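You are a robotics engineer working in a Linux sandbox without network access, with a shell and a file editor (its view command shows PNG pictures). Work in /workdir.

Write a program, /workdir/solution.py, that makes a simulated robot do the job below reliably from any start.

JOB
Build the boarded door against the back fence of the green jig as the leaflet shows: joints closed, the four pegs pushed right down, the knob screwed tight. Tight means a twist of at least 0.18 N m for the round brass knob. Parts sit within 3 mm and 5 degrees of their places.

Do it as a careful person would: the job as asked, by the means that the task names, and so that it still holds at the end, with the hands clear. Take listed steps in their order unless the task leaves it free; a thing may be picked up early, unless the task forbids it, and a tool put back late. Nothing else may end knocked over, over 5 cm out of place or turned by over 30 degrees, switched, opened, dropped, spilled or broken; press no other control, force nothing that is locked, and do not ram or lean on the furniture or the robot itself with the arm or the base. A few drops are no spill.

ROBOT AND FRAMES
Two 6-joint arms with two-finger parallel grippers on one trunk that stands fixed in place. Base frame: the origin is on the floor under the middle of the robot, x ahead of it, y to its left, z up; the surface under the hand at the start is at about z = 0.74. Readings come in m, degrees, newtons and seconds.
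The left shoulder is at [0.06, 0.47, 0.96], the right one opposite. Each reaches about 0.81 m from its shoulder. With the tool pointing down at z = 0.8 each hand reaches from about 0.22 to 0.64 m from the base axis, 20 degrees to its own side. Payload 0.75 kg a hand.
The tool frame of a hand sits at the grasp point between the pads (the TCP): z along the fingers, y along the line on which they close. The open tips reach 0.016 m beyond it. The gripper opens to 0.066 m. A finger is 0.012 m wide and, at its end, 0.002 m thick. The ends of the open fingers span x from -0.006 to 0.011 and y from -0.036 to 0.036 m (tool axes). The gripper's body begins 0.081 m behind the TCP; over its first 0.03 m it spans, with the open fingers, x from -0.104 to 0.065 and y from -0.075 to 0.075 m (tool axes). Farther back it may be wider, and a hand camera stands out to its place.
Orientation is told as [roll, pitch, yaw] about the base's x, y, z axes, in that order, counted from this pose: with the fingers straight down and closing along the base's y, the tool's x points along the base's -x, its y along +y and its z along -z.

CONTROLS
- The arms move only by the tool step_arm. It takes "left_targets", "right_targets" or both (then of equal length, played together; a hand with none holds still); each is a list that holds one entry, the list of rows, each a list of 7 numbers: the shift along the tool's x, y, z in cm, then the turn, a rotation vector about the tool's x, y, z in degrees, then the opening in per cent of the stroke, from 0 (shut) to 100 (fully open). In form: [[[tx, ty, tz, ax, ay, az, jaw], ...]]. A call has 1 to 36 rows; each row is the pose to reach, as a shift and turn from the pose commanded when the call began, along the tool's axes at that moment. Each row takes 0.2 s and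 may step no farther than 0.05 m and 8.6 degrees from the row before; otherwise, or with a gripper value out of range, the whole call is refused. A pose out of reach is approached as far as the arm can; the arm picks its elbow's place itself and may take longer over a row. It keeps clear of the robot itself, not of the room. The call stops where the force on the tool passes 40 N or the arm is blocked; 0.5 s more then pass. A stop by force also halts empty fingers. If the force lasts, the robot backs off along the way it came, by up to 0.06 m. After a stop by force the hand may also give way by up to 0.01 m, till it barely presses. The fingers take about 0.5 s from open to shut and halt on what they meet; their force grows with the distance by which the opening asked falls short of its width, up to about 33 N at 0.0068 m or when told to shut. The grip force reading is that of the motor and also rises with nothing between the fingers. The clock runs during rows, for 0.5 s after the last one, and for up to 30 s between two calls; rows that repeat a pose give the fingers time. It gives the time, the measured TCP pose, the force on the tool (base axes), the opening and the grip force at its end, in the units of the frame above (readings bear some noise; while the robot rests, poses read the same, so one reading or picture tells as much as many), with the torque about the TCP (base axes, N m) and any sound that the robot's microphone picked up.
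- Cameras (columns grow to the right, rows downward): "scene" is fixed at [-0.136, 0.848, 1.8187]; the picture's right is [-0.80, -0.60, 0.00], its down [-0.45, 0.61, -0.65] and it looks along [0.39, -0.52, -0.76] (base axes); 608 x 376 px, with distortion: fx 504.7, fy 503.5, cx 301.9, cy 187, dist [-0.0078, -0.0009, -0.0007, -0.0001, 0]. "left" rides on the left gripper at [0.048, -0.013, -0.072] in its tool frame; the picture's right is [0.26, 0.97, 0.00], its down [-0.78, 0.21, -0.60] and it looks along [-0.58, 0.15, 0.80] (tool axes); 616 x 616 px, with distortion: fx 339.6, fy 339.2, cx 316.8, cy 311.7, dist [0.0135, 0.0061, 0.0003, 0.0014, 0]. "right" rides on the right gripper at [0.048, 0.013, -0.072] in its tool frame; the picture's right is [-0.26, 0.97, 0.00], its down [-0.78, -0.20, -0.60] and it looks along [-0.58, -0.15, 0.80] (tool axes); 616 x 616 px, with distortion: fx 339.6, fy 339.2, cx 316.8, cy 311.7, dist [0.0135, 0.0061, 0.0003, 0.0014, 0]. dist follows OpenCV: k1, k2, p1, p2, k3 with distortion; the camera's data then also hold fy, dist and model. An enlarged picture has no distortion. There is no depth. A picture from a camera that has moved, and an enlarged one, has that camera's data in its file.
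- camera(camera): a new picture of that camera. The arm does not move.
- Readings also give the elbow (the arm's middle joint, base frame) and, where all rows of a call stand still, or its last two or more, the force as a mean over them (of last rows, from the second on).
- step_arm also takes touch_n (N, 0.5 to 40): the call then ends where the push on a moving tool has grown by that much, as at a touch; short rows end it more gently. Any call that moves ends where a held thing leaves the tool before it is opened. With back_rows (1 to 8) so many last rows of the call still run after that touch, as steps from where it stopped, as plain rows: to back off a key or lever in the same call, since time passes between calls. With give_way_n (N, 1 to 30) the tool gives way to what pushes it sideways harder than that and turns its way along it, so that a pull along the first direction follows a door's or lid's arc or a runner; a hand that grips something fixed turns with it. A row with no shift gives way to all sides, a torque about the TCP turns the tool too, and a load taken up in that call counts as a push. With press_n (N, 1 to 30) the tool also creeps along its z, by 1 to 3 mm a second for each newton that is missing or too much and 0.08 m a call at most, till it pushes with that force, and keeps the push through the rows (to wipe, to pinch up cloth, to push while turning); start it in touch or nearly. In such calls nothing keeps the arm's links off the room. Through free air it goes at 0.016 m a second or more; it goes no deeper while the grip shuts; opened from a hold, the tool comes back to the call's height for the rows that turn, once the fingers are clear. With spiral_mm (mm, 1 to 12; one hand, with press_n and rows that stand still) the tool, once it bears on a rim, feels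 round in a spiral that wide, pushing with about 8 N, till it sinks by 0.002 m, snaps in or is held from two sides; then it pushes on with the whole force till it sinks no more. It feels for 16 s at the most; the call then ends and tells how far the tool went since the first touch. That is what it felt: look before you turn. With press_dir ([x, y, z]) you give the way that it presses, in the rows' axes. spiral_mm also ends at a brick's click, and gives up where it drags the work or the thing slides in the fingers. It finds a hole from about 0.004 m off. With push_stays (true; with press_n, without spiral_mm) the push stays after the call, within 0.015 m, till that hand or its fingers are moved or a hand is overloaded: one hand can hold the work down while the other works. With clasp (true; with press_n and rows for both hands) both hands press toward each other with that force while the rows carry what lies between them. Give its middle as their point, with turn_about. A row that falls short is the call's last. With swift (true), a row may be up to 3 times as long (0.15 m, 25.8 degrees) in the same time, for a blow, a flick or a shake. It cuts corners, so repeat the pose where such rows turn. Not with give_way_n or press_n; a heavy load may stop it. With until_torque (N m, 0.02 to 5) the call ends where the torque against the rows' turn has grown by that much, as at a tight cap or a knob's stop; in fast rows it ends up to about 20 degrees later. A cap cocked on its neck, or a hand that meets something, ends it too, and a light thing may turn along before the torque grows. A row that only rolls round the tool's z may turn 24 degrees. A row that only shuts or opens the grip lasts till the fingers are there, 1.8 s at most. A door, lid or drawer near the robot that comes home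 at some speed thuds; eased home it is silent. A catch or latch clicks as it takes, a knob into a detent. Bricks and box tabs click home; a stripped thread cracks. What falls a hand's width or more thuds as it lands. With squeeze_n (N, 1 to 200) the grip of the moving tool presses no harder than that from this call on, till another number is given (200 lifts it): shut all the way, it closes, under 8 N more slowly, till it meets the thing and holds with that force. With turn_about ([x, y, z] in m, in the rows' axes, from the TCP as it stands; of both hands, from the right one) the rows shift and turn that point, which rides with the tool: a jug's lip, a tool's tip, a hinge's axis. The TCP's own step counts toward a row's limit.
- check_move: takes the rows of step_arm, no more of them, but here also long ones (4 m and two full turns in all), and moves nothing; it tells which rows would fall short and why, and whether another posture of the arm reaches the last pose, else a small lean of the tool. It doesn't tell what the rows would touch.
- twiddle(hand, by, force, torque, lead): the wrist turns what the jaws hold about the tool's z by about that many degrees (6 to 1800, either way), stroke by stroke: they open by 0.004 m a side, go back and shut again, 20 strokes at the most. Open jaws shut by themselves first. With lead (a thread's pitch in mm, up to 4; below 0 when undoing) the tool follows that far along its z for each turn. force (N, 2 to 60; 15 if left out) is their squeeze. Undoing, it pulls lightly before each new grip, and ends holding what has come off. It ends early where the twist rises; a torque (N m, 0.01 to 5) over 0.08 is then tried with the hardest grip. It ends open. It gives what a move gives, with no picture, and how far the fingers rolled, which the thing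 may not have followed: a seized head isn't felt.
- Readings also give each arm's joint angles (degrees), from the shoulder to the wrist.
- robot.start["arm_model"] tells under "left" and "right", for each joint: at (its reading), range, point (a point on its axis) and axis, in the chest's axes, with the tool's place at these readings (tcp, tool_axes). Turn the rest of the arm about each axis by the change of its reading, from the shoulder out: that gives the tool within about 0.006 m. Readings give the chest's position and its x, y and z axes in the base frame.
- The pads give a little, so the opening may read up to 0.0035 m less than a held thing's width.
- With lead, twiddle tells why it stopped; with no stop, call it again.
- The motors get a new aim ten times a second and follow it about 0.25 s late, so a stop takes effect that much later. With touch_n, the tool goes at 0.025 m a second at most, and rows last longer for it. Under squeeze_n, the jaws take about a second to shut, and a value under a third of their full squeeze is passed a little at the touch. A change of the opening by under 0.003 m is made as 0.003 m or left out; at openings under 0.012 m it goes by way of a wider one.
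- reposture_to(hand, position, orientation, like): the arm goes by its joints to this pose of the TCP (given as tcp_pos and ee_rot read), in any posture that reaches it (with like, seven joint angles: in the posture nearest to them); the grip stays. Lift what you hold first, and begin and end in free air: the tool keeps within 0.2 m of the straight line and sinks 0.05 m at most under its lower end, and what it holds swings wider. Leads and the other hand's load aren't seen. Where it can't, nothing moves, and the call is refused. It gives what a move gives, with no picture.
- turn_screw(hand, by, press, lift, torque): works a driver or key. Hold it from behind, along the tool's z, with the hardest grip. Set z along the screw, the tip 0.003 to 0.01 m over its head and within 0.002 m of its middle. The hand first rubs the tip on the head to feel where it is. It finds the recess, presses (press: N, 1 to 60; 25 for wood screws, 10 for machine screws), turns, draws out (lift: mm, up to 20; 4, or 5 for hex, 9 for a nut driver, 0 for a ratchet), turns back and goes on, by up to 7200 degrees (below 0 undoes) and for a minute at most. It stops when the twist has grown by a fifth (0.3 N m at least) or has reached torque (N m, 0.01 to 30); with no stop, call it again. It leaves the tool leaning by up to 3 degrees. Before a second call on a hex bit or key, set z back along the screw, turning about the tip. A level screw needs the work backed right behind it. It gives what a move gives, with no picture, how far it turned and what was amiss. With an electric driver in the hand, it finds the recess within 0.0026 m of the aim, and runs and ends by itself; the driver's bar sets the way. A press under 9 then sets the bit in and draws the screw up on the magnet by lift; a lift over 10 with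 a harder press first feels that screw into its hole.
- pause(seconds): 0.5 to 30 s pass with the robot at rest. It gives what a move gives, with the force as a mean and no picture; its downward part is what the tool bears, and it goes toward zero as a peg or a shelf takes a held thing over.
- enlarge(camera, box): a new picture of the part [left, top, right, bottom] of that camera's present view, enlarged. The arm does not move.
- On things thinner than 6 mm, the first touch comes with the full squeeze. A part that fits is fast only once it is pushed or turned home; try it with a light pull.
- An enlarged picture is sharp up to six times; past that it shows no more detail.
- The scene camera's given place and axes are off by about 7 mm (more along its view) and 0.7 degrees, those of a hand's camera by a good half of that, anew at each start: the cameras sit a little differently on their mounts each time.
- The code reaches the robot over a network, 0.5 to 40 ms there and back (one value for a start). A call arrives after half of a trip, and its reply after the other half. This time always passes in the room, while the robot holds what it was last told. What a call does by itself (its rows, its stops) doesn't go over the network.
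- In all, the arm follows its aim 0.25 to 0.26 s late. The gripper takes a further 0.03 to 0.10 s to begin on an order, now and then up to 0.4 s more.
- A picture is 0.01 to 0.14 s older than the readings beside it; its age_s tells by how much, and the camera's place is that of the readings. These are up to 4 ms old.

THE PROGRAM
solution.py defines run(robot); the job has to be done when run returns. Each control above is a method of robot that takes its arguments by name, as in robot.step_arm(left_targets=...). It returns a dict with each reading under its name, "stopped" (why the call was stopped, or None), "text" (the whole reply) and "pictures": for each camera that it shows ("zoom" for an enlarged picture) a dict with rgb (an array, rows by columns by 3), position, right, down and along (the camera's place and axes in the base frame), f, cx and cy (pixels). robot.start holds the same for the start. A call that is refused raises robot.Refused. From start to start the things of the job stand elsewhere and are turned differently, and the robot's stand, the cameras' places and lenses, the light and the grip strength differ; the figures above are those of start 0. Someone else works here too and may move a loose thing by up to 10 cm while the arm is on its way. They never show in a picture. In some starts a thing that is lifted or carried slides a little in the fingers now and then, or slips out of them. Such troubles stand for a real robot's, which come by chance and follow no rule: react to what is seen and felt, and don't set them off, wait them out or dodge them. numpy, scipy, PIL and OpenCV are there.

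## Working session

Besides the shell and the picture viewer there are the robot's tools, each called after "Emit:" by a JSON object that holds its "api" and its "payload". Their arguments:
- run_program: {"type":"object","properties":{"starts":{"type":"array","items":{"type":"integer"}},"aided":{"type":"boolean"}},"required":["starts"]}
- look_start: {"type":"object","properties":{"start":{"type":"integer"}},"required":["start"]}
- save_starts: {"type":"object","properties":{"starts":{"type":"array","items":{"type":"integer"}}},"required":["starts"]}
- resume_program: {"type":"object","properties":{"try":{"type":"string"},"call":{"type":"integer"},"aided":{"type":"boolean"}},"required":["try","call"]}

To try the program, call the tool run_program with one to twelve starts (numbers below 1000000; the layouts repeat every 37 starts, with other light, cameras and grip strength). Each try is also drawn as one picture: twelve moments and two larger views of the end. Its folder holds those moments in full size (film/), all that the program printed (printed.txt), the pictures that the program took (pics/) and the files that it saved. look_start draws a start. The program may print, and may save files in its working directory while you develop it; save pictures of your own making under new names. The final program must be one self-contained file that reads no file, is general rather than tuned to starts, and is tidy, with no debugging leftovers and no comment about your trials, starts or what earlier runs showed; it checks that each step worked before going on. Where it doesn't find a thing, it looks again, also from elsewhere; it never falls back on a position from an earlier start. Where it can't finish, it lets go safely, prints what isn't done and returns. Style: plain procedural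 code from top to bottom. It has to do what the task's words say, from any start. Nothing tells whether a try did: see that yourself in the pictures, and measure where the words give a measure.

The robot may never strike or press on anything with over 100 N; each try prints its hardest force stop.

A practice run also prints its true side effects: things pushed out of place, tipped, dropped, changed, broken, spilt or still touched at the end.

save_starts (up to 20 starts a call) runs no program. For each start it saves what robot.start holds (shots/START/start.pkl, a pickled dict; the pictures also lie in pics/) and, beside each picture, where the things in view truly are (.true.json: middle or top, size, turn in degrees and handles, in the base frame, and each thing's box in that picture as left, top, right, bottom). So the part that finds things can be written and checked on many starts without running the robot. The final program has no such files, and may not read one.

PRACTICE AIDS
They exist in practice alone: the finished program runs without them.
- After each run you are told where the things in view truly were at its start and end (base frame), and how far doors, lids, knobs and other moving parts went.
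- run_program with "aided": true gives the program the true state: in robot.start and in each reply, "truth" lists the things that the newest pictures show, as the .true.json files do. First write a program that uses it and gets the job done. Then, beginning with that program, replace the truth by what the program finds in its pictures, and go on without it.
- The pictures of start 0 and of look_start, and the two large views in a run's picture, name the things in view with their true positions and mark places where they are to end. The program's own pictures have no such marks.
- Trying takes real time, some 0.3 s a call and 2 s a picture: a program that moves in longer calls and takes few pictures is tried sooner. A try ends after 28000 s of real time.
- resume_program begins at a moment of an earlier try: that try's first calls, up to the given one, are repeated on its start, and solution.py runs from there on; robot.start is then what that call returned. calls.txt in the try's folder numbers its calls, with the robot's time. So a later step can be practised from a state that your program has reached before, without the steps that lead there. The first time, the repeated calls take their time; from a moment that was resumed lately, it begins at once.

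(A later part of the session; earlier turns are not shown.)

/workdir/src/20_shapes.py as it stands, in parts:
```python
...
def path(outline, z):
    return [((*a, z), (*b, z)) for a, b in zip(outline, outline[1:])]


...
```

View /tmp/s.png

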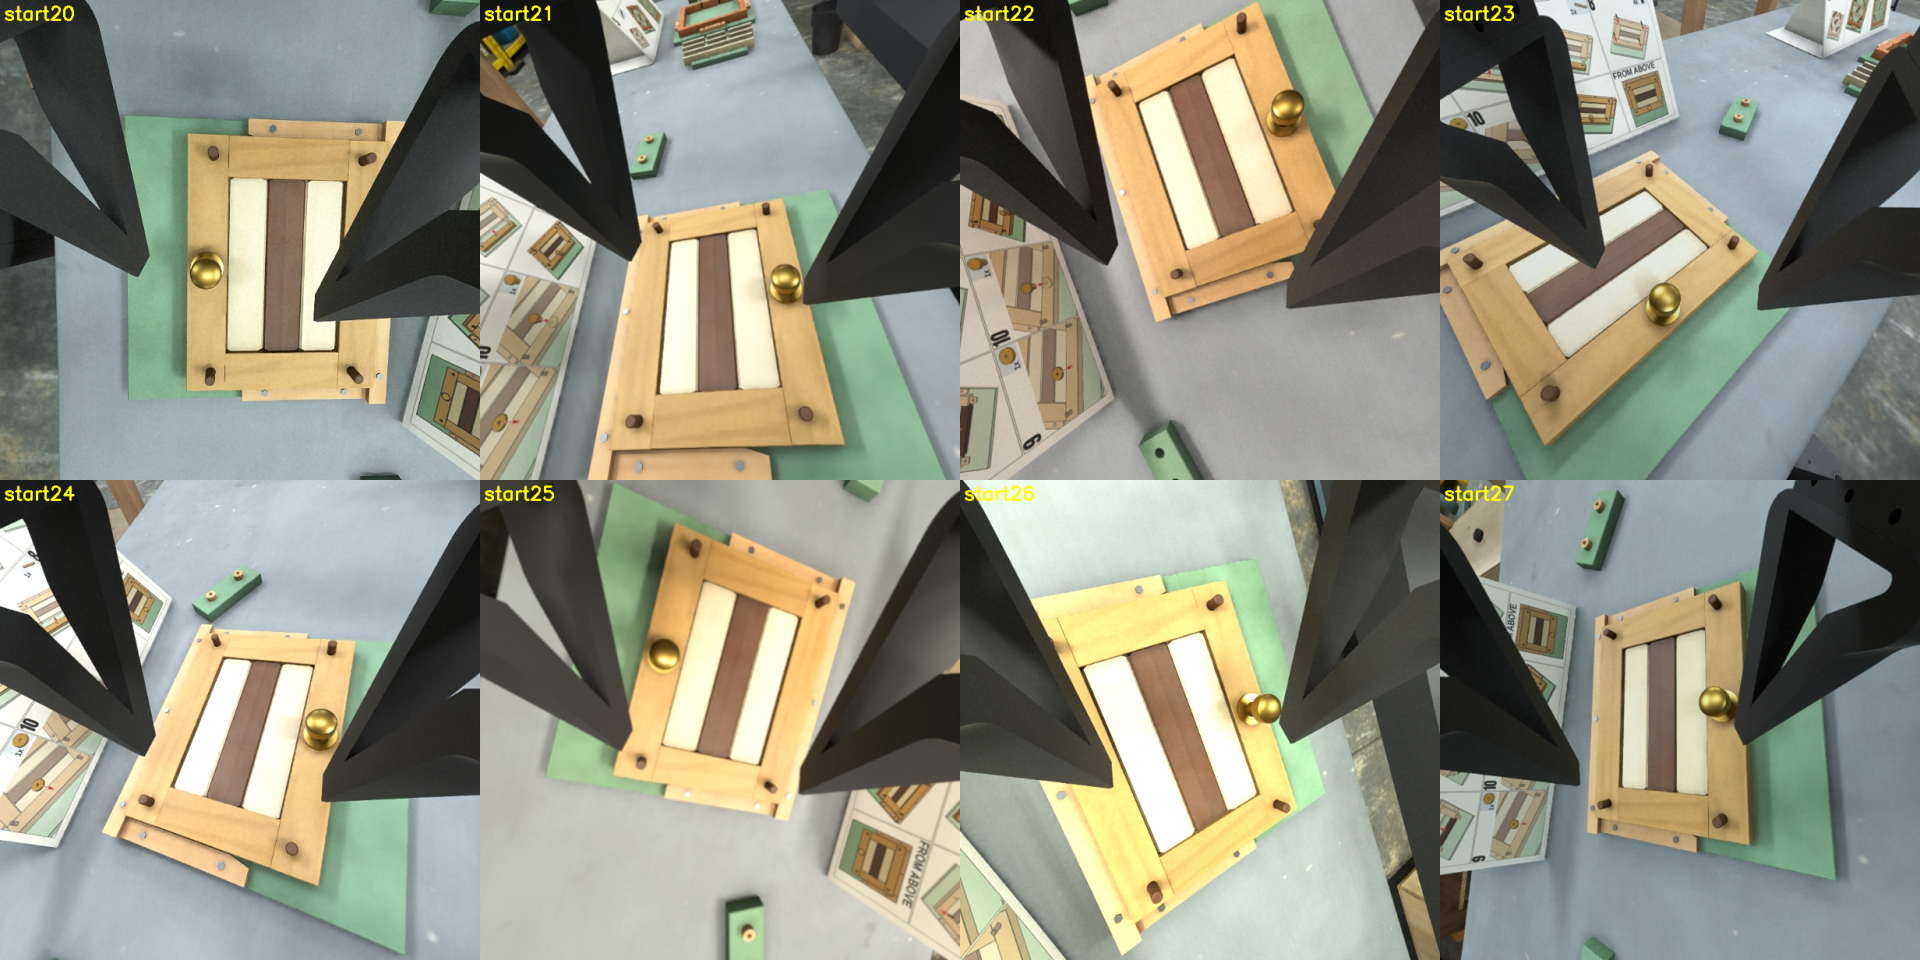

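```bash
cd /workdir && python3 - <<'E'
import glob,cv2,numpy as np,os
d='runs/041_start26'
ps=sorted(glob.glob(d+'/pics/*.png'),key=lambda p:int(os.path.basename(p).split('_')[0]))
print([os.path.basename(p) for p in ps[-24:]])
ims=[cv2.resize(cv2.imread(p)[::-1,::-1],(400,400),interpolation=cv2.INTER_AREA) for p in ps[-8:]]
ims=ims[:7]+[cv2.resize(cv2.imread(d+'/film/'+sorted(os.listdir(d+'/film'))[-2])[100:300,150:350],(400,400))]
cv2.imwrite('/tmp/s.png',np.vstack([np.hstack(ims[i:i+4]) for i in (0,4)]))
E
for r in runs/040_start74 runs/040_start87 runs/040_start92; do grep -n -i "twist\|felt" $r/trace.txt | tail -14 | cut -c1-160; echo; done
```

```text
['627_left.png', '630_left.png', '638_left.png', '643_left.png', '652_left.png', '655_left.png', '662_left.png', '669_right.png', '679_right.png', '682_right.png', '689_right.png', '692_right.png', '705_right.png', '709_right.png', '717_right.png', '723_right.png', '736_right.png', '749_right.png', '761_right.png', '775_right.png', '804_right.png', '834_right.png', '854_right.png', '876_right.png']
```

View /tmp/s.png

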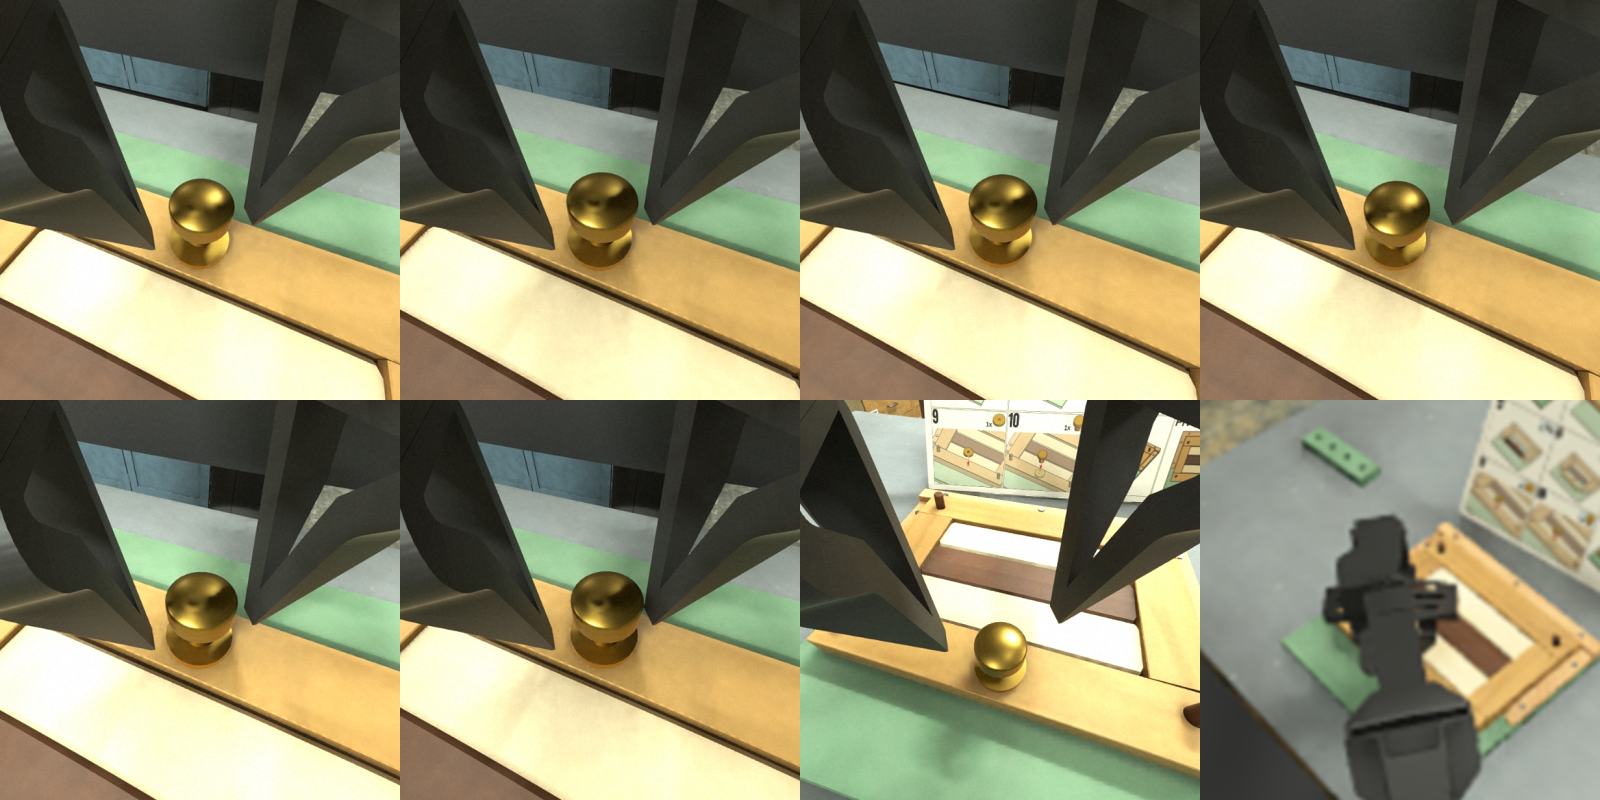

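```bash
cd /workdir && grep -n "note(" src/80_round.py; for r in runs/040_start74 runs/040_start87 runs/040_start92; do grep "^#" $r/trace.txt | awk '/=====.*knob/{f=1} f' | grep -v "track\|found" | tail -32 | cut -c1-130; echo; done 2>&1 | head -120
```

```text
67:    note('plan', name, [('%.1f' % o[0], *map(str, choices[o[1]][0:3:2])) for o in options[:4] + sorted(options[4:], key=lambda o: o[0])[:1]])
111:        note('over', name, (pose_of(name)[:3, 3] - target()) / MM, np.arccos(pose_of(name)[2, 2]) / DEG)
146:            note('  dip from', (pose_of(name)[:3, 3] - mouth()) / MM)
148:            note('  dip to', (pose_of(name)[:3, 3] - mouth()) / MM, arms[hand]['force'])
191:                note('rise', name, (pose_of(name)[:3, 3] - seat_of(name)) / MM)
216:    note('tap', (tool_pose(hand)[:3, 3] - pose[:3, 3]) / MM, arms[hand]['force'])
229:        note('  down', (pose_of(name)[:3, 3] - seat_of(name)) / MM, arms[hand]['force'])
251:        note('  down', (pose_of(name)[:3, 3] - seat_of(name)) / MM, arms[hand]['force'])
303:        note('knob', rise, angle, np.mean(idle) * 100, np.array(felt) * 100, jig_place('studded stile'))
```

```bash
cd /workdir && for r in runs/040_*; do echo $r; grep -h " knob " $r/trace.txt | grep -v "plan\|over\|rise\|track" | tail -4 | cut -c1-150; done 2>&1 | head -60; sed -n 1,12p runs/040_start74/trace.txt | cut -c1-200
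```

```text
runs/040_start74
c798 t1481 # knob 1.8 160 5.7 [] [-181.5    2.2    0.3]
c826 t1506 # knob 0.9 160 5.9 [] [-181.     2.2    0.3]
c848 t1528 # knob -0.0 29.5 6.4 [23.5 34.6 38.5] [-182.1    2.5    0.3]
c851 t1530 # done knob ps+-21 ss+-183 dr+-101 dr--104
runs/040_start76
c718 t1317 # knob 1.9 160 3.9 [] [-183.3    0.5   -0.2]
c746 t1342 # knob 1.1 160 4.0 [] [-184.2    0.7   -0.1]
c767 t1361 # knob 0.4 18.8 3.6 [14.4 22.4 28.4 33.4] [-185.1   -0.6   -0.1]
c770 t1364 # done knob ps+-25 ss+-187 dr+-106 dr--108
runs/040_start81
c704 t1287 # knob 2.1 160 5.8 [] [-181.8    0.6    0.1]
c734 t1313 # knob 1.4 160 5.6 [] [-182.3    1.4    0.1]
c757 t1335 # knob 0.6 23.4 5.4 [13.6 22.6 22.6 29.6 32.5] [-183.     2.     0.1]
c760 t1338 # done knob ps+-23 ss+-184 dr+-100 dr--107
runs/040_start82
c838 t1504 # knob 1.7 160 6.0 [] [-184.2   -0.1    0.2]
c866 t1529 # knob 0.9 160 6.3 [] [-184.8   -2.1    0.2]
c890 t1552 # knob -0.0 29.6 6.5 [24.5 27.5 23.6] [-185.7   -2.3    0.1]
c893 t1554 # done knob ps+-25 ss+-186 dr+-104 dr--105
runs/040_start87
c680 t1240 # knob 2.1 160 7.4 [] [-182.1   -1.3    0.1]
c707 t1265 # knob 0.9 160 7.3 [] [-182.8   -0.3    0.1]
c728 t1284 # knob 0.1 24.0 7.7 [11.4 23.4 23.4 25.3 26.3] [-183.3   -0.2    0.1]
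c731 t1287 # done knob ps+-22 ss+-184 dr+-102 dr--106
runs/040_start89
c757 t1438 # knob 2.2 160 6.8 [] [-180.     0.1    0.2]
c784 t1462 # knob 1.5 160 6.7 [] [-180.9   -0.6    0.1]
c806 t1483 # knob 0.5 23.8 7.0 [14.1 16.1 25.1 33.  30.1] [-181.5   -0.4    0.1]
c809 t1486 # done knob ps+-16 ss+-178 dr+-96 dr--98
runs/040_start91
c855 t1536 # knob 3.0 160 7.8 [] [-181.    -0.1    0.1]
c867 t1552 # knob 2.3 160 7.6 [] [-182.3   -1.8    0.1]
c891 t1575 # knob 1.1 23.8 7.2 [12.8 11.8 18.8 24.8 36.8] [-182.8   -2.1    0. ]
c894 t1577 # done knob ps+-21 ss+-183 dr+-101 dr--102
runs/040_start92
c782 t1459 # knob 1.8 160 6.0 [] [-183.7   -0.3    0.1]
c809 t1484 # knob 1.0 160 6.1 [] [-184.8   -0.9    0.1]
c829 t1503 # knob -0.1 19.0 6.0 [12.  19.1 26.  32. ] [-184.9    0.     0.1]
c832 t1506 # done knob ps+-22 ss+-183 dr+-100 dr--106
c4 t7   v4 j:0.89 /3
c6 t12   v6 j:0.82 /3
c10 t23   v10 j:0.76 /1
c14 t33   v14 j:0.74 /1
c16 t37   v16 j:0.89 /2
c19 t46   v19 j:0.99 /1
c22 t54   v22 j:0.95 /1
c25 t62   v25 j:0.52 /1
c36 t89   v36 j:0.96 /1
c36 t89   v36 ps:0.68 /0
c36 t89   v36 ps:0.68 /0
c36 t89   v36 ps:0.87 /1
```

Emit:
{"api": "run_program", "payload": {"starts": [28,29,30,31,32,33,34,35]}}

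```text
start 28: the program ran to its end; ended at 1567 s after 852 calls; force stops 0; side effects: none; picture: runs/042_start28/film.png
truly, at the start (base frame, m): plain stile middle [0.482, 0.207, 0.75], turned 4.0 degrees; studded stile middle [0.447, -0.176, 0.758], turned -178.0 degrees; door rail middle [0.415, 0.307, 0.75], turned -80.0 degrees; door rail middle [0.416, -0.303, 0.75], turned 87.0 degrees; pale door board middle [0.462, 0.385, 0.748], turned -4.0 degrees; dark door board middle [0.503, 0.454, 0.748], turned 0.0 degrees; pale door board middle [0.469, -0.429, 0.748], turned 150.0 degrees; walnut peg middle [0.675, 0.418, 0.764], turned -97.0 degrees; walnut peg middle [0.671, 0.385, 0.764], turned -97.0 degrees; walnut peg middle [0.668, 0.351, 0.764], turned -97.0 degrees; walnut peg middle [0.582, 0.306, 0.758], turned 140.0 degrees; brass knob rose middle [0.645, -0.293, 0.768], turned -103.0 degrees; round brass knob middle [0.632, -0.351, 0.781], turned -103.0 degrees
truly, at the end (base frame, m): plain stile middle [0.575, 0.024, 0.762], turned -90.0 degrees; studded stile middle [0.415, 0.024, 0.769], turned -90.0 degrees; door rail middle [0.495, 0.134, 0.762], turned -90.0 degrees; door rail middle [0.495, -0.086, 0.762], turned 90.0 degrees; pale door board middle [0.534, 0.024, 0.76], turned 90.0 degrees; dark door board middle [0.495, 0.024, 0.76], turned 90.0 degrees; pale door board middle [0.455, 0.024, 0.76], turned 90.0 degrees; walnut peg middle [0.42, 0.134, 0.77], turned -56.0 degrees; walnut peg middle [0.57, -0.086, 0.77], turned -146.0 degrees; walnut peg middle [0.42, -0.086, 0.77], turned -168.0 degrees; walnut peg middle [0.57, 0.134, 0.77], turned 146.0 degrees; brass knob rose middle [0.415, 0.024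, 0.774], turned -58.0 degrees; round brass knob middle [0.415, 0.024, 0.792], turned -60.0 degrees; short lattice strip middle [0.465, -0.664, 0.758], turned 0.0 degrees; short lattice strip middle [0.465, -0.698, 0.758], turned 0.0 degrees; strip rack middle [0.465, -0.715, 0.747], turned -90.0 degrees
The plain stile takes another try: the plain stile catches in its lane.
The door is built.

start 29: the program ran to its end; ended at 1360 s after 760 calls; force stops 0; side effects: none; picture: runs/042_start29/film.png
truly, at the start (base frame, m): plain stile middle [0.514, 0.277, 0.75], turned 0.0 degrees; studded stile middle [0.479, -0.133, 0.758], turned 175.0 degrees; door rail middle [0.446, 0.369, 0.75], turned -91.0 degrees; door rail middle [0.363, -0.232, 0.75], turned 68.0 degrees; pale door board middle [0.429, 0.434, 0.748], turned 2.0 degrees; dark door board middle [0.432, 0.51, 0.748], turned 6.0 degrees; pale door board middle [0.402, -0.375, 0.748], turned 33.0 degrees; walnut peg middle [0.69, 0.369, 0.764], turned -82.0 degrees; walnut peg middle [0.694, 0.335, 0.764], turned -82.0 degrees; walnut peg middle [0.699, 0.302, 0.764], turned -82.0 degrees; walnut peg middle [0.642, 0.342, 0.758], turned -166.0 degrees; brass knob rose middle [0.602, -0.225, 0.768], turned -84.0 degrees; round brass knob middle [0.608, -0.284, 0.781], turned -84.0 degrees; knob block middle [0.605, -0.255, 0.755], turned -84.0 degrees
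truly, at the end (base frame, m): plain stile middle [0.575, 0.074, 0.762], turned -90.0 degrees; studded stile middle [0.415, 0.074, 0.769], turned -90.0 degrees; door rail middle [0.495, 0.184, 0.762], turned -90.0 degrees; door rail middle [0.495, -0.036, 0.762], turned 90.0 degrees; pale door board middle [0.535, 0.074, 0.76], turned 90.0 degrees; dark door board middle [0.495, 0.074, 0.76], turned 90.0 degrees; pale door board middle [0.455, 0.074, 0.76], turned -90.0 degrees; walnut peg middle [0.57, -0.035, 0.77], turned -146.0 degrees; walnut peg middle [0.421, -0.036, 0.77], turned -124.0 degrees; walnut peg middle [0.42, 0.184, 0.77], turned -34.0 degrees; walnut peg middle [0.57, 0.184, 0.77], turned 168.0 degrees; brass knob rose middle [0.416, 0.074, 0.774], turned -46.0 degrees; round brass knob middle [0.415, 0.074, 0.792], turned -50.0 degrees; short lattice strip middle [0.465, -0.614, 0.758], turned 0.0 degrees; short lattice strip middle [0.465, -0.648, 0.758], turned 0.0 degrees; strip rack middle [0.465, -0.665, 0.747], turned -90.0 degrees
The door is built.

start 30: the program ran to its end; ended at 1331 s after 754 calls; force stops 0; side effects: none; picture: runs/042_start30/film.png
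truly, at the start (base frame, m): plain stile middle [0.356, 0.313, 0.75], turned -171.0 degrees; studded stile middle [0.359, -0.072, 0.758], turned -173.0 degrees; door rail middle [0.352, 0.396, 0.75], turned -95.0 degrees; door rail middle [0.381, -0.17, 0.75], turned 99.0 degrees; pale door board middle [0.381, 0.486, 0.748], turned 3.0 degrees; dark door board middle [0.425, 0.588, 0.748], turned -168.0 degrees; pale door board middle [0.409, -0.255, 0.748], turned -1.0 degrees; walnut peg middle [0.638, 0.513, 0.764], turned -103.0 degrees; walnut peg middle [0.631, 0.48, 0.764], turned -103.0 degrees; walnut peg middle [0.586, 0.282, 0.758], turned 126.0 degrees; walnut peg middle [0.515, 0.316, 0.758], turned -44.0 degrees; brass knob rose middle [0.546, -0.218, 0.768], turned -91.0 degrees; round brass knob middle [0.545, -0.278, 0.781], turned -91.0 degrees; knob block middle [0.545, -0.248, 0.755], turned -91.0 degrees; leaflet middle [0.743, 0.088, 0.873], turned -85.0 degrees
truly, at the end (base frame, m): plain stile middle [0.525, 0.124, 0.762], turned -90.0 degrees; studded stile middle [0.365, 0.125, 0.769], turned -90.0 degrees; door rail middle [0.445, 0.235, 0.762], turned -90.0 degrees; door rail middle [0.445, 0.015, 0.762], turned 90.0 degrees; pale door board middle [0.485, 0.125, 0.76], turned -90.0 degrees; dark door board middle [0.445, 0.125, 0.76], turned 90.0 degrees; pale door board middle [0.405, 0.125, 0.76], turned 90.0 degrees; walnut peg middle [0.52, 0.015, 0.77], turned -169.0 degrees; walnut peg middle [0.37, 0.015, 0.77], turned -169.0 degrees; walnut peg middle [0.52, 0.234, 0.77], turned 101.0 degrees; walnut peg middle [0.37, 0.235, 0.77], turned -147.0 degrees; brass knob rose middle [0.366, 0.125, 0.774], turned -117.0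 degrees; round brass knob middle [0.365, 0.125, 0.792], turned -50.0 degrees; short lattice strip middle [0.415, -0.564, 0.758], turned 0.0 degrees; short lattice strip middle [0.415, -0.598, 0.758], turned 0.0 degrees; long lattice strip middle [0.415, -0.632, 0.758], turned 0.0 degrees
The door is built.

start 31: the program ran to its end; ended at 1418 s after 765 calls; force stops 0; side effects: none; picture: runs/042_start31/film.png
truly, at the start (base frame, m): plain stile middle [0.484, 0.181, 0.75], turned 6.0 degrees; studded stile middle [0.435, -0.227, 0.758], turned 174.0 degrees; door rail middle [0.438, 0.283, 0.75], turned -92.0 degrees; door rail middle [0.404, -0.325, 0.75], turned 79.0 degrees; pale door board middle [0.41, 0.35, 0.748], turned 0.0 degrees; dark door board middle [0.458, 0.407, 0.748], turned 1.0 degrees; pale door board middle [0.381, -0.483, 0.748], turned 75.0 degrees; walnut peg middle [0.641, 0.261, 0.764], turned -104.0 degrees; brass knob rose middle [0.547, -0.381, 0.768], turned -74.0 degrees; round brass knob middle [0.564, -0.439, 0.781], turned -74.0 degrees; knob block middle [0.555, -0.41, 0.755], turned -74.0 degrees; leaflet middle [0.753, -0.076, 0.873], turned -87.0 degrees
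truly, at the end (base frame, m): plain stile middle [0.575, -0.026, 0.762], turned -90.0 degrees; studded stile middle [0.415, -0.026, 0.769], turned -90.0 degrees; door rail middle [0.495, 0.084, 0.762], turned -90.0 degrees; door rail middle [0.495, -0.136, 0.762], turned 90.0 degrees; pale door board middle [0.534, -0.025, 0.76], turned 90.0 degrees; dark door board middle [0.495, -0.025, 0.76], turned 90.0 degrees; pale door board middle [0.455, -0.025, 0.76], turned -90.0 degrees; walnut peg middle [0.42, -0.136, 0.77], turned -124.0 degrees; walnut peg middle [0.57, -0.135, 0.77], turned -146.0 degrees; knob block middle [0.554, -0.411, 0.755], turned -73.0 degrees; short lattice strip middle [0.465, -0.714, 0.758], turned 0.0 degrees; short lattice strip middle [0.465, -0.748, 0.758], turned 0.0 degrees; strip rack middle [0.465, -0.765, 0.747], turned -90.0 degrees; long lattice strip middle [0.465, -0.782, 0.758], turned 0.0 degrees
The door is built.

start 32: the program ran to its end; ended at 1497 s after 825 calls; force stops 0; side effects: none; picture: runs/042_start32/film.png
truly, at the start (base frame, m): plain stile middle [0.456, 0.171, 0.75], turned -5.0 degrees; studded stile middle [0.475, -0.237, 0.758], turned -178.0 degrees; door rail middle [0.366, 0.244, 0.75], turned 87.0 degrees; door rail middle [0.387, -0.338, 0.75], turned 88.0 degrees; pale door board middle [0.433, 0.33, 0.748], turned -2.0 degrees; dark door board middle [0.417, 0.431, 0.748], turned -158.0 degrees; pale door board middle [0.424, -0.468, 0.748], turned -25.0 degrees; walnut peg middle [0.647, 0.315, 0.764], turned -114.0 degrees; walnut peg middle [0.633, 0.284, 0.764], turned -114.0 degrees; walnut peg middle [0.619, 0.253, 0.764], turned -114.0 degrees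; brass knob rose middle [0.637, -0.314, 0.768], turned -117.0 degrees; round brass knob middle [0.61, -0.368, 0.781], turned -117.0 degrees; knob block middle [0.624, -0.341, 0.755], turned -117.0 degrees
truly, at the end (base frame, m): plain stile middle [0.575, -0.026, 0.762], turned -90.0 degrees; studded stile middle [0.415, -0.026, 0.769], turned -90.0 degrees; door rail middle [0.495, 0.084, 0.762], turned -90.0 degrees; door rail middle [0.495, -0.135, 0.762], turned 90.0 degrees; pale door board middle [0.534, -0.026, 0.76], turned 90.0 degrees; dark door board middle [0.495, -0.026, 0.76], turned -90.0 degrees; pale door board middle [0.455, -0.026, 0.76], turned -90.0 degrees; walnut peg middle [0.42, -0.136, 0.77], turned -169.0 degrees; walnut peg middle [0.57, -0.135, 0.77], turned -147.0 degrees; brass knob rose middle [0.415, -0.026, 0.774], turned -81.0 degrees; round brass knob middle [0.415, -0.026, 0.792], turned -90.0 degrees; short lattice strip middle [0.465, -0.714, 0.758], turned 0.0 degrees; short lattice strip middle [0.465, -0.748, 0.758], turned 0.0 degrees; knob block middle [0.624, -0.341, 0.755], turned -117.0 degrees; strip rack middle [0.465, -0.765, 0.747], turned -90.0 degrees; long lattice strip middle [0.465, -0.782, 0.758], turned 0.0 degrees
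The door is built.

start 33: the program ran to its end; ended at 1519 s after 661 calls; force stops 0; side effects: none; picture: runs/042_start33/film.png
truly, at the start (base frame, m): plain stile middle [0.647, -0.113, 0.75], turned -94.0 degrees; studded stile middle [0.518, -0.503, 0.758], turned 164.0 degrees; door rail middle [0.427, 0.201, 0.75], turned -96.0 degrees; door rail middle [0.409, -0.222, 0.75], turned 94.0 degrees; pale door board middle [0.436, 0.337, 0.748], turned -6.0 degrees; dark door board middle [0.46, 0.423, 0.748], turned 5.0 degrees; pale door board middle [0.504, -0.407, 0.748], turned -3.0 degrees; walnut peg middle [0.611, 0.367, 0.757], turned 32.0 degrees; walnut peg middle [0.623, 0.31, 0.764], turned -104.0 degrees; walnut peg middle [0.615, 0.277, 0.764], turned -104.0 degrees; walnut peg middle [0.606, 0.244, 0.764], turned -104.0 degrees; brass knob rose middle [0.648, -0.309, 0.768], turned -88.0 degrees; round brass knob middle [0.65, -0.368, 0.781], turned -88.0 degrees; knob block middle [0.649, -0.338, 0.755], turned -88.0 degrees
truly, at the end (base frame, m): plain stile middle [0.65, -0.142, 0.75], turned -93.0 degrees; studded stile middle [0.518, -0.503, 0.758], turned 164.0 degrees; door rail middle [0.455, 0.26, 0.75], turned -98.0 degrees; door rail middle [0.409, -0.222, 0.75], turned 94.0 degrees; pale door board middle [0.436, 0.337, 0.748], turned -6.0 degrees; dark door board middle [0.46, 0.423, 0.748], turned 5.0 degrees; pale door board middle [0.504, -0.407, 0.748], turned -3.0 degrees; walnut peg middle [0.611, 0.367, 0.757], turned 32.0 degrees; walnut peg middle [0.623, 0.31, 0.764], turned -104.0 degrees; walnut peg middle [0.615, 0.277, 0.764], turned -104.0 degrees; walnut peg middle [0.606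, 0.244, 0.764], turned -104.0 degrees; brass knob rose middle [0.648, -0.309, 0.768], turned -88.0 degrees; round brass knob middle [0.65, -0.368, 0.781], turned -88.0 degrees; short lattice strip middle [0.465, -0.714, 0.758], turned 0.0 degrees; short lattice strip middle [0.465, -0.748, 0.758], turned 0.0 degrees; strip rack middle [0.465, -0.765, 0.747], turned -90.0 degrees
The plain stile takes another try: no way to take the plain stile.
The plain stile takes another try: no way to take the plain stile.
The plain stile takes another try: no way to take the plain stile.
The plain stile takes another try: no way to take the plain stile.
The plain stile takes another try: no way to take the plain stile.
The plain stile takes another try: no way to take the plain stile.
The plain stile takes another try: no way to take the plain stile.
Stopped, because the plain stile could not be fitted.  Not fitted: plain stile, left rail, right rail, first pale board, dark board, last pale board, studded stile, peg 1, peg 2, peg 3, peg 4, rose, knob.

start 34: the program ran to its end; ended at 1396 s after 792 calls; force stops 0; side effects: none; picture: runs/042_start34/film.png
truly, at the start (base frame, m): plain stile middle [0.427, 0.214, 0.75], turned 2.0 degrees; studded stile middle [0.396, -0.179, 0.758], turned 163.0 degrees; door rail middle [0.455, 0.308, 0.75], turned -95.0 degrees; door rail middle [0.435, -0.447, 0.75], turned 100.0 degrees; pale door board middle [0.412, 0.405, 0.748], turned 12.0 degrees; dark door board middle [0.5, 0.506, 0.748], turned 8.0 degrees; pale door board middle [0.399, -0.317, 0.748], turned 179.0 degrees; walnut peg middle [0.654, 0.327, 0.758], turned 142.0 degrees; walnut peg middle [0.595, 0.344, 0.764], turned -98.0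 degrees; walnut peg middle [0.591, 0.311, 0.764], turned -98.0 degrees; walnut peg middle [0.644, 0.295, 0.758], turned 25.0 degrees; brass knob rose middle [0.593, -0.292, 0.768], turned -125.0 degrees; round brass knob middle [0.558, -0.341, 0.781], turned -125.0 degrees; knob block middle [0.576, -0.317, 0.755], turned -125.0 degrees; peg block middle [0.593, 0.327, 0.749], turned -98.0 degrees
truly, at the end (base frame, m): plain stile middle [0.575, 0.024, 0.762], turned -90.0 degrees; studded stile middle [0.415, 0.024, 0.769], turned -90.0 degrees; door rail middle [0.495, 0.134, 0.762], turned -90.0 degrees; door rail middle [0.495, -0.086, 0.762], turned 90.0 degrees; pale door board middle [0.534, 0.024, 0.76], turned 90.0 degrees; dark door board middle [0.495, 0.024, 0.76], turned 90.0 degrees; pale door board middle [0.455, 0.024, 0.76], turned 90.0 degrees; walnut peg middle [0.57, -0.085, 0.77], turned 169.0 degrees; walnut peg middle [0.57, 0.134, 0.77], turned -169.0 degrees; walnut peg middle [0.42, -0.086, 0.77], turned 169.0 degrees; walnut peg middle [0.42, 0.134, 0.77], turned -56.0 degrees; brass knob rose middle [0.415, 0.024, 0.774], turned -90.0 degrees; round brass knob middle [0.415, 0.024, 0.792], turned -63.0 degrees; short lattice strip middle [0.465, -0.664, 0.758], turned 0.0 degrees; short lattice strip middle [0.465, -0.698, 0.758], turned 0.0 degrees; strip rack middle [0.465, -0.715, 0.747], turned -90.0 degrees
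The door is built.

start 35: the program ran to its end; ended at 1539 s after 851 calls; force stops 0; side effects: none; picture: runs/042_start35/film.png
truly, at the start (base frame, m): plain stile middle [0.374, 0.336, 0.75], turned 173.0 degrees; studded stile middle [0.383, -0.066, 0.758], turned -172.0 degrees; door rail middle [0.4, 0.41, 0.75], turned -90.0 degrees; door rail middle [0.356, -0.172, 0.75], turned 84.0 degrees; pale door board middle [0.378, 0.476, 0.748], turned 6.0 degrees; dark door board middle [0.349, 0.562, 0.748], turned -169.0 degrees; pale door board middle [0.387, -0.323, 0.748], turned -100.0 degrees; walnut peg middle [0.564, 0.324, 0.758], turned -112.0 degrees; walnut peg middle [0.575, 0.255, 0.758], turned -58.0 degrees; brass knob rose middle [0.529, -0.229, 0.768], turned -92.0 degrees; round brass knob middle [0.527, -0.289, 0.781], turned -92.0 degrees; knob block middle [0.528, -0.259, 0.755], turned -92.0 degrees; leaflet middle [0.733, 0.103, 0.873], turned -89.0 degrees
truly, at the end (base frame, m): plain stile middle [0.525, 0.125, 0.762], turned -90.0 degrees; studded stile middle [0.365, 0.125, 0.769], turned -90.0 degrees; door rail middle [0.445, 0.235, 0.762], turned -90.0 degrees; door rail middle [0.445, 0.015, 0.762], turned 90.0 degrees; pale door board middle [0.484, 0.125, 0.76], turned -90.0 degrees; dark door board middle [0.445, 0.125, 0.76], turned 90.0 degrees; pale door board middle [0.405, 0.125, 0.76], turned 90.0 degrees; walnut peg middle [0.37, 0.235, 0.77], turned -34.0 degrees; walnut peg middle [0.37, 0.015, 0.77], turned -146.0 degrees; walnut peg middle [0.52, 0.235, 0.77], turned -124.0 degrees; walnut peg middle [0.52, 0.015, 0.77], turned -101.0 degrees; brass knob rose middle [0.365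, 0.125, 0.774], turned -1.0 degrees; round brass knob middle [0.365, 0.125, 0.792], turned -120.0 degrees; short lattice strip middle [0.415, -0.564, 0.758], turned 0.0 degrees; short lattice strip middle [0.415, -0.598, 0.758], turned 0.0 degrees; strip rack middle [0.415, -0.615, 0.747], turned -90.0 degrees
The first pale board takes another try: the left arm stopped: stopped in row 13 (left hand): the held thing left the tool; the commanded pose is now the measured one.
The dark board takes another try: the left arm stopped: stopped in row 5 (left hand): the held thing left the tool; the commanded pose is now the measured one.
The dark board takes another try: the left arm stopped: stopped in row 9 (left hand): the held thing left the tool; the commanded pose is now the measured one.
The door is built.
```

View /workdir/runs/042_start33/film.png

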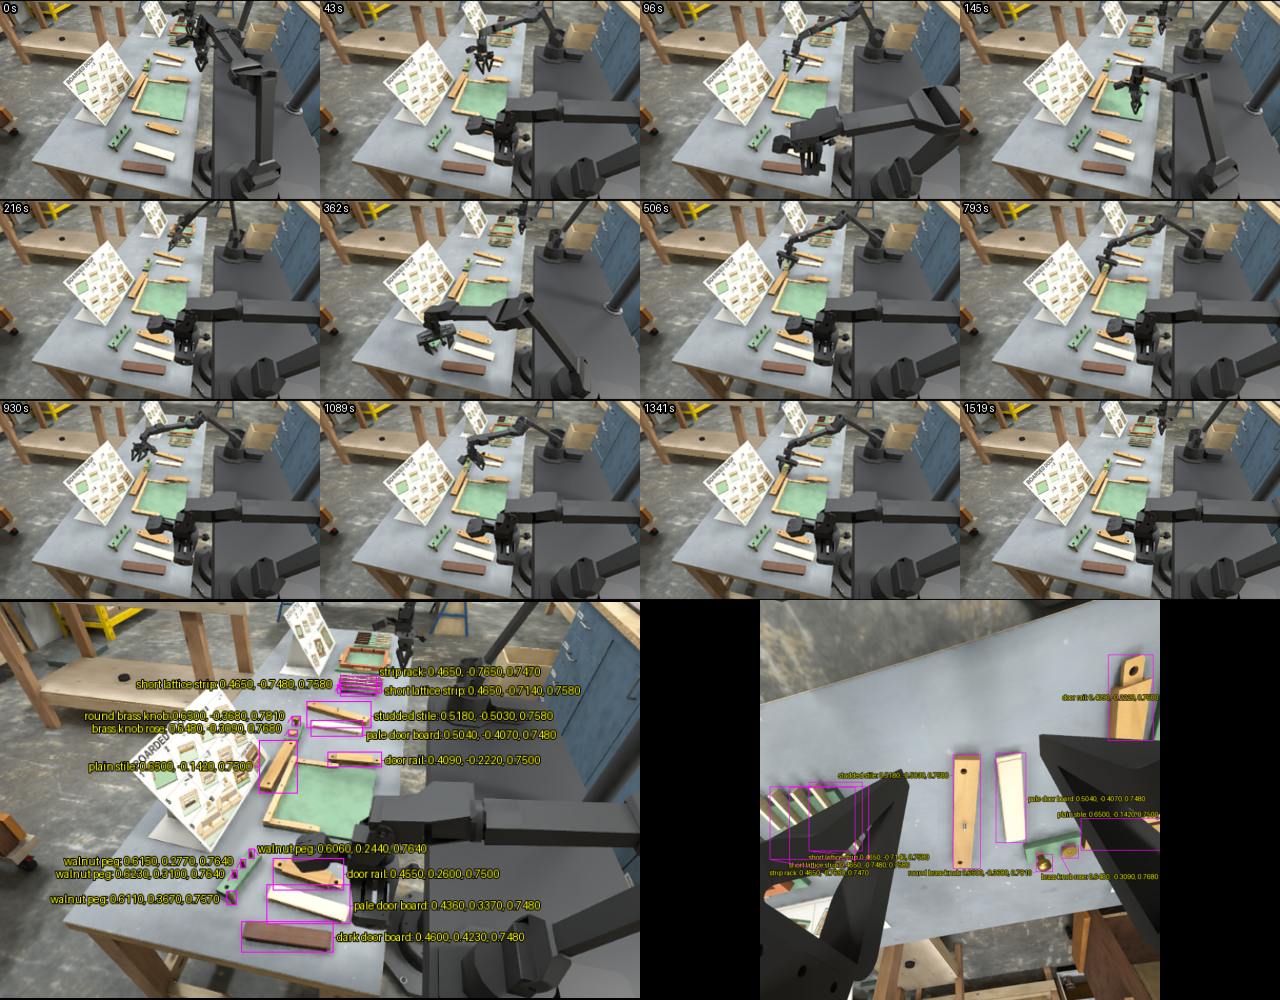

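```bash
cd /workdir; cat dev/x5.py; cat dev/wrap.py; cat dev/pp.py; ls dev
```

```text
def vs_truth(names):
    TR = seen_truth(); out = []
    for n in names:
        if n not in things or n == 'jig' or not TR: continue
        P = pose_of(n); c = apply(P, SHAPES[n]['size'][2] / 2 * UP + [.0965 * (n == 'leaflet'), 0, 0]); t = min(TR, key=lambda t: np.linalg.norm(c[:2] - t['centre'][:2]))
        y = {'plain stile': 180, 'studded stile': 0, 'door rail': -90}.get(t['name']); e = np.linalg.norm(c[:2] - t['centre'][:2]) / MM
        bad = (y is not None and abs(wrap(heading(P) - (t['yaw'] + y) * DEG)) > 1) or ('stile' in n and n != t['name'])
        out.append('%s%.0f%s' % (ab(n), e, '!!' * int(bad)))
    return ' '.join(out)
_survey = survey
def survey():
    _survey(); checkpoint('survey'); print('  ', vs_truth(things), 'pics', DEV['pics'], 'cpu %.0f' % time.process_time(), 'MB', resource.getrusage(resource.RUSAGE_SELF).ru_maxrss // 1024)
import resource
_persist = persist
def persist(step, name):
    trace('=====', name); _persist(step, name); checkpoint(name)

# ======================= development wrapper =======================
import pickle, time, os
np.set_printoptions(precision=1, suppress=True, linewidth=200)
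DEV = dict(calls=0, pics=0, t=0, truth={})
def ab(n): return ''.join(w[0] for w in n.split())
def note(*a): trace('#', *a)
def trace(*a):
    with open('trace.txt', 'a') as f: print('c%d t%.0f' % (DEV['calls'], DEV['t']), *[('%.1f' % x if isinstance(x, float) else x) for x in a], file=f)
_call = call
def call(control, **k):
    r = _call(control, **k); DEV['calls'] += 1; DEV['t'] = r.get('t', DEV['t'])
    if control == 'camera':
        DEV['pic'] = r['pictures'][k['camera']]
        for t in r.get('truth') or []: DEV['truth'][len(DEV['truth'])] = t
        DEV['seen'] = r.get('truth')
    if r.get('stopped'): trace('STOP', r['stopped'])
    for l in r['text'].split('\n'):
        if 'sound' in l.lower() or 'heard' in l.lower(): trace(l)
    DEV['reply'] = r
    if DEV['calls'] > DEV.get('limit', 1400): raise RuntimeError('too many calls')
    return r
def snapshot():
    return dict(state=state.copy(), covariance=covariance.copy(), arms=arms, things=things, slots=slots, rnd=RANDOM.bit_generator.state, calls=DEV['calls'], memory=globals().get('memory'))
def restore(d):
    state[:] = d['state']; covariance[:] = d['covariance']; RANDOM.bit_generator.state = d['rnd']
    for a, b in ((arms, 'arms'), (things, 'things'), (slots, 'slots')): a.clear(); a.update(d[b])
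    if d.get('memory') is not None: memory.clear(); memory.update(d['memory'])
    DEV['calls'] = d['calls']
def door_truth():
    T = {}
    for t in DEV.get('seen') or []:
        c = apply(inverse(pose_of('jig')), t['centre']) / MM
        if ('stile' in t['name'] or 'rail' in t['name']) and abs(c[1]) < 130: T[ab(t['name']) + '+-'[int(c[1] < -50)]] = round(c[0], 1)
    return ' '.join('%s%.0f' % i for i in T.items())
def checkpoint(tag):
    d = snapshot(); d['recent'] = []
    pickle.dump(d, open('cp_%s.pkl' % tag.replace(' ', '_'), 'wb')); trace('# done', tag, door_truth())
def overlay(view, scale=1.3):
    im = cv2.resize(view['rgb'].clip(0, 255).astype(np.uint8), None, fx=scale, fy=scale, interpolation=cv2.INTER_CUBIC)
    sc = scene_in(view, things)
    for s, C in sc:
        for u, v in (visible_edges(view, s, C, sc)[1] + .5) * scale - .5: cv2.circle(im, (int(u * 16), int(v * 16)), 10, (255, 0, 255), -1, cv2.LINE_AA, 4)
    return np.ascontiguousarray(im[::-1, ::-1, ::-1])
_look = look
def look(hand):
    v = _look(hand); DEV['pics'] += 1; v['n'] = DEV['calls']
    d = snapshot(); d['arms'] = {h: {k: x for k, x in a.items() if k != 'window'} for h, a in arms.items()}
    d['covariance'] = d['covariance'].astype(np.float64)
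    pickle.dump(dict(d, hand=hand, pic=DEV['pic'], seen=DEV['seen']), open('look%04d.pkl' % v['n'], 'wb'))
    return v
_measure = measure
def measure(view, names):
    f = _measure(view, names); trace('  v%d' % view.get('n', 0), ' '.join('%s:%.2f' % (ab(n), x) for n, x in zip(names, f['found'])), '/%.0f' % f['surprise']); return f
_track = track
def track(view, *a, **k):
    r = _track(view, *a, **k); cv2.imwrite('o%04d.jpg' % view.get('n', 0), overlay(view))
    if DEV.get('seen') and view.get('n') == DEV['calls']:
        out = []
        for n in r:
            if n == 'jig': continue
            c = apply(pose_of(n), SHAPES[n]['size'][2] / 2 * UP); t = min(DEV['seen'], key=lambda t: np.linalg.norm(c[:2] - t['centre'][:2]))
            if np.linalg.norm(c[:2] - t['centre'][:2]) < .015: out.append('%s(%.1f,%.1f)' % (ab(n), *((c - t['centre'])[:2] / MM)))
        if out: trace('    err', *out)
    return r
_track_best = track_best
def track_best(view, name, *a, **k):
    r = _track_best(view, name, *a, **k); cv2.imwrite('o%04d.jpg' % view.get('n', 0), overlay(view)); return r
_glide = glide
def glide(h, T, *a, **k):
    _glide(h, T, *a, **k)
    trace('glide', h, T[:3, 3] / MM, 'miss', (tool_pose(h)[:3, 3] - T[:3, 3]) / MM, np.linalg.norm(untwist(inverse(T) @ tool_pose(h))[3:]) / DEG, 'F', arms[h]['force'], 'o', arms[h]['opening'] / MM)
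def truth_poses(truth):
    out={}; pegs=list(PEGS); jy = pose_of('jig')[1, 3]
    for t in truth:
        c=np.array(t['centre']); y=t['yaw']*DEG; n=t['name']; p=np.r_[c[:2],t['foot_top_z'][0]]
        if n=='plain stile': out[n]=frame(p,rz(y+np.pi))
        elif n=='studded stile': out[n]=frame(p,rz(y))
        elif n=='door rail': out['left rail' if c[1]>jy else 'right rail']=frame(p,rz(y-np.pi/2))
        elif n=='dark door board': out['dark board']=frame(p,rz(y))
        elif n=='pale door board': out['first pale board' if c[1]>jy else 'last pale board']=frame(p,rz(y))
        elif n in('peg block','knob block'): out[n]=frame(p,rz(y))
        elif n=='walnut peg' and t['tilt']==0: out[pegs.pop(0)]=frame(p)
        elif n=='brass knob rose' and 'rose' in SHAPES: out['rose']=frame(p)
        elif n=='round brass knob' and 'knob' in SHAPES: out['knob']=frame(p)
    return out
def seen_truth(): return list({(t['name'], tuple(t['centre'])): t for t in DEV['truth'].values()}.values())
def report(names):
    note(' '.join('%s(%.1f,%.1f,%.1f)' % (ab(n), *jig_place(n)[:2], wrap(heading(pose_of(n)) - heading(pose_of('jig'))) / DEG) for n in names))
def resume(robot, path):
    link['robot'] = robot; d = pickle.load(open('/workdir/runs/' + path, 'rb')); restore(d); glances[:] = d['recent']
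_send = send
def send(h, aims):
    try: _send(h, aims)
    finally:
        with open('sends.pkl', 'ab') as f:
            a = arms[h]; pickle.dump(dict(n=DEV['calls'], hand=h, aim=aims[-1], q=a['q'], F=a['force'], M=a['moment'], ways=a.get('ways'), learnt=a['learnt'].copy()), f)
def resume_look(robot, run, n):
    link['robot'] = robot; w = pickle.load(open('/workdir/runs/%s/cp_survey.pkl' % run, 'rb'))['arms']
    restore(pickle.load(open('/workdir/runs/%s/look%04d.pkl' % (run, n), 'rb')))
    for h in HANDS: arms[h]['window'] = w[h]['window']
    DEV['limit'] = DEV['calls'] + 450
exec(open('/workdir/dev/lib.py').read())
def load(path):
    global D
    D=d=pickle.load(open(path,'rb')); n=len(state); state[:]=d['state'][:n]; covariance[:]=d['covariance'][:n,:n]
    for a,b in ((arms,'arms'),(things,'things'),(slots,'slots')): a.clear(); a.update(d[b])
    for h in HANDS: arms[h].setdefault('table',np.zeros(3))
    if 'pic' in d: return make_view(d['hand'],d['pic'])
a2.py
a3.py
a4.py
a5.py
a6.py
a7.py
a8.py
b1.py
ba.pkl
base0.py
c1.py
c10.py
c11.py
c2.py
c3.py
c4.py
c5.py
c6.py
c7.py
c8.py
c9.py
e1.py
e2.py
e3.py
e4.py
fitdim.py
g1.py
g2.py
g3.py
g4.py
g5.py
h1.py
h2.py
h3.py
h4.py
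h5.py
h6.py
h7.py
j1.py
j2.py
j3.py
jigs.pkl
k1.py
k2.py
kin0.py
l2.py
l3.py
l4.py
last.py
lay.py
layouts.pkl
lib.py
lint.py
m1.py
m2.py
m3.py
m4.py
m5.py
m6.py
pp.py
sd.py
sheet.py
t1.py
t2.py
t3.py
t4.py
t5.py
t6.py
t7.py
t8.py
v1.py
vis0.py
wrap.py
x1.py
x2.py
x3.py
x4.py
x5.py
x6.py
x7.py
x8.py
x9.py
y1.py
y2.py
```

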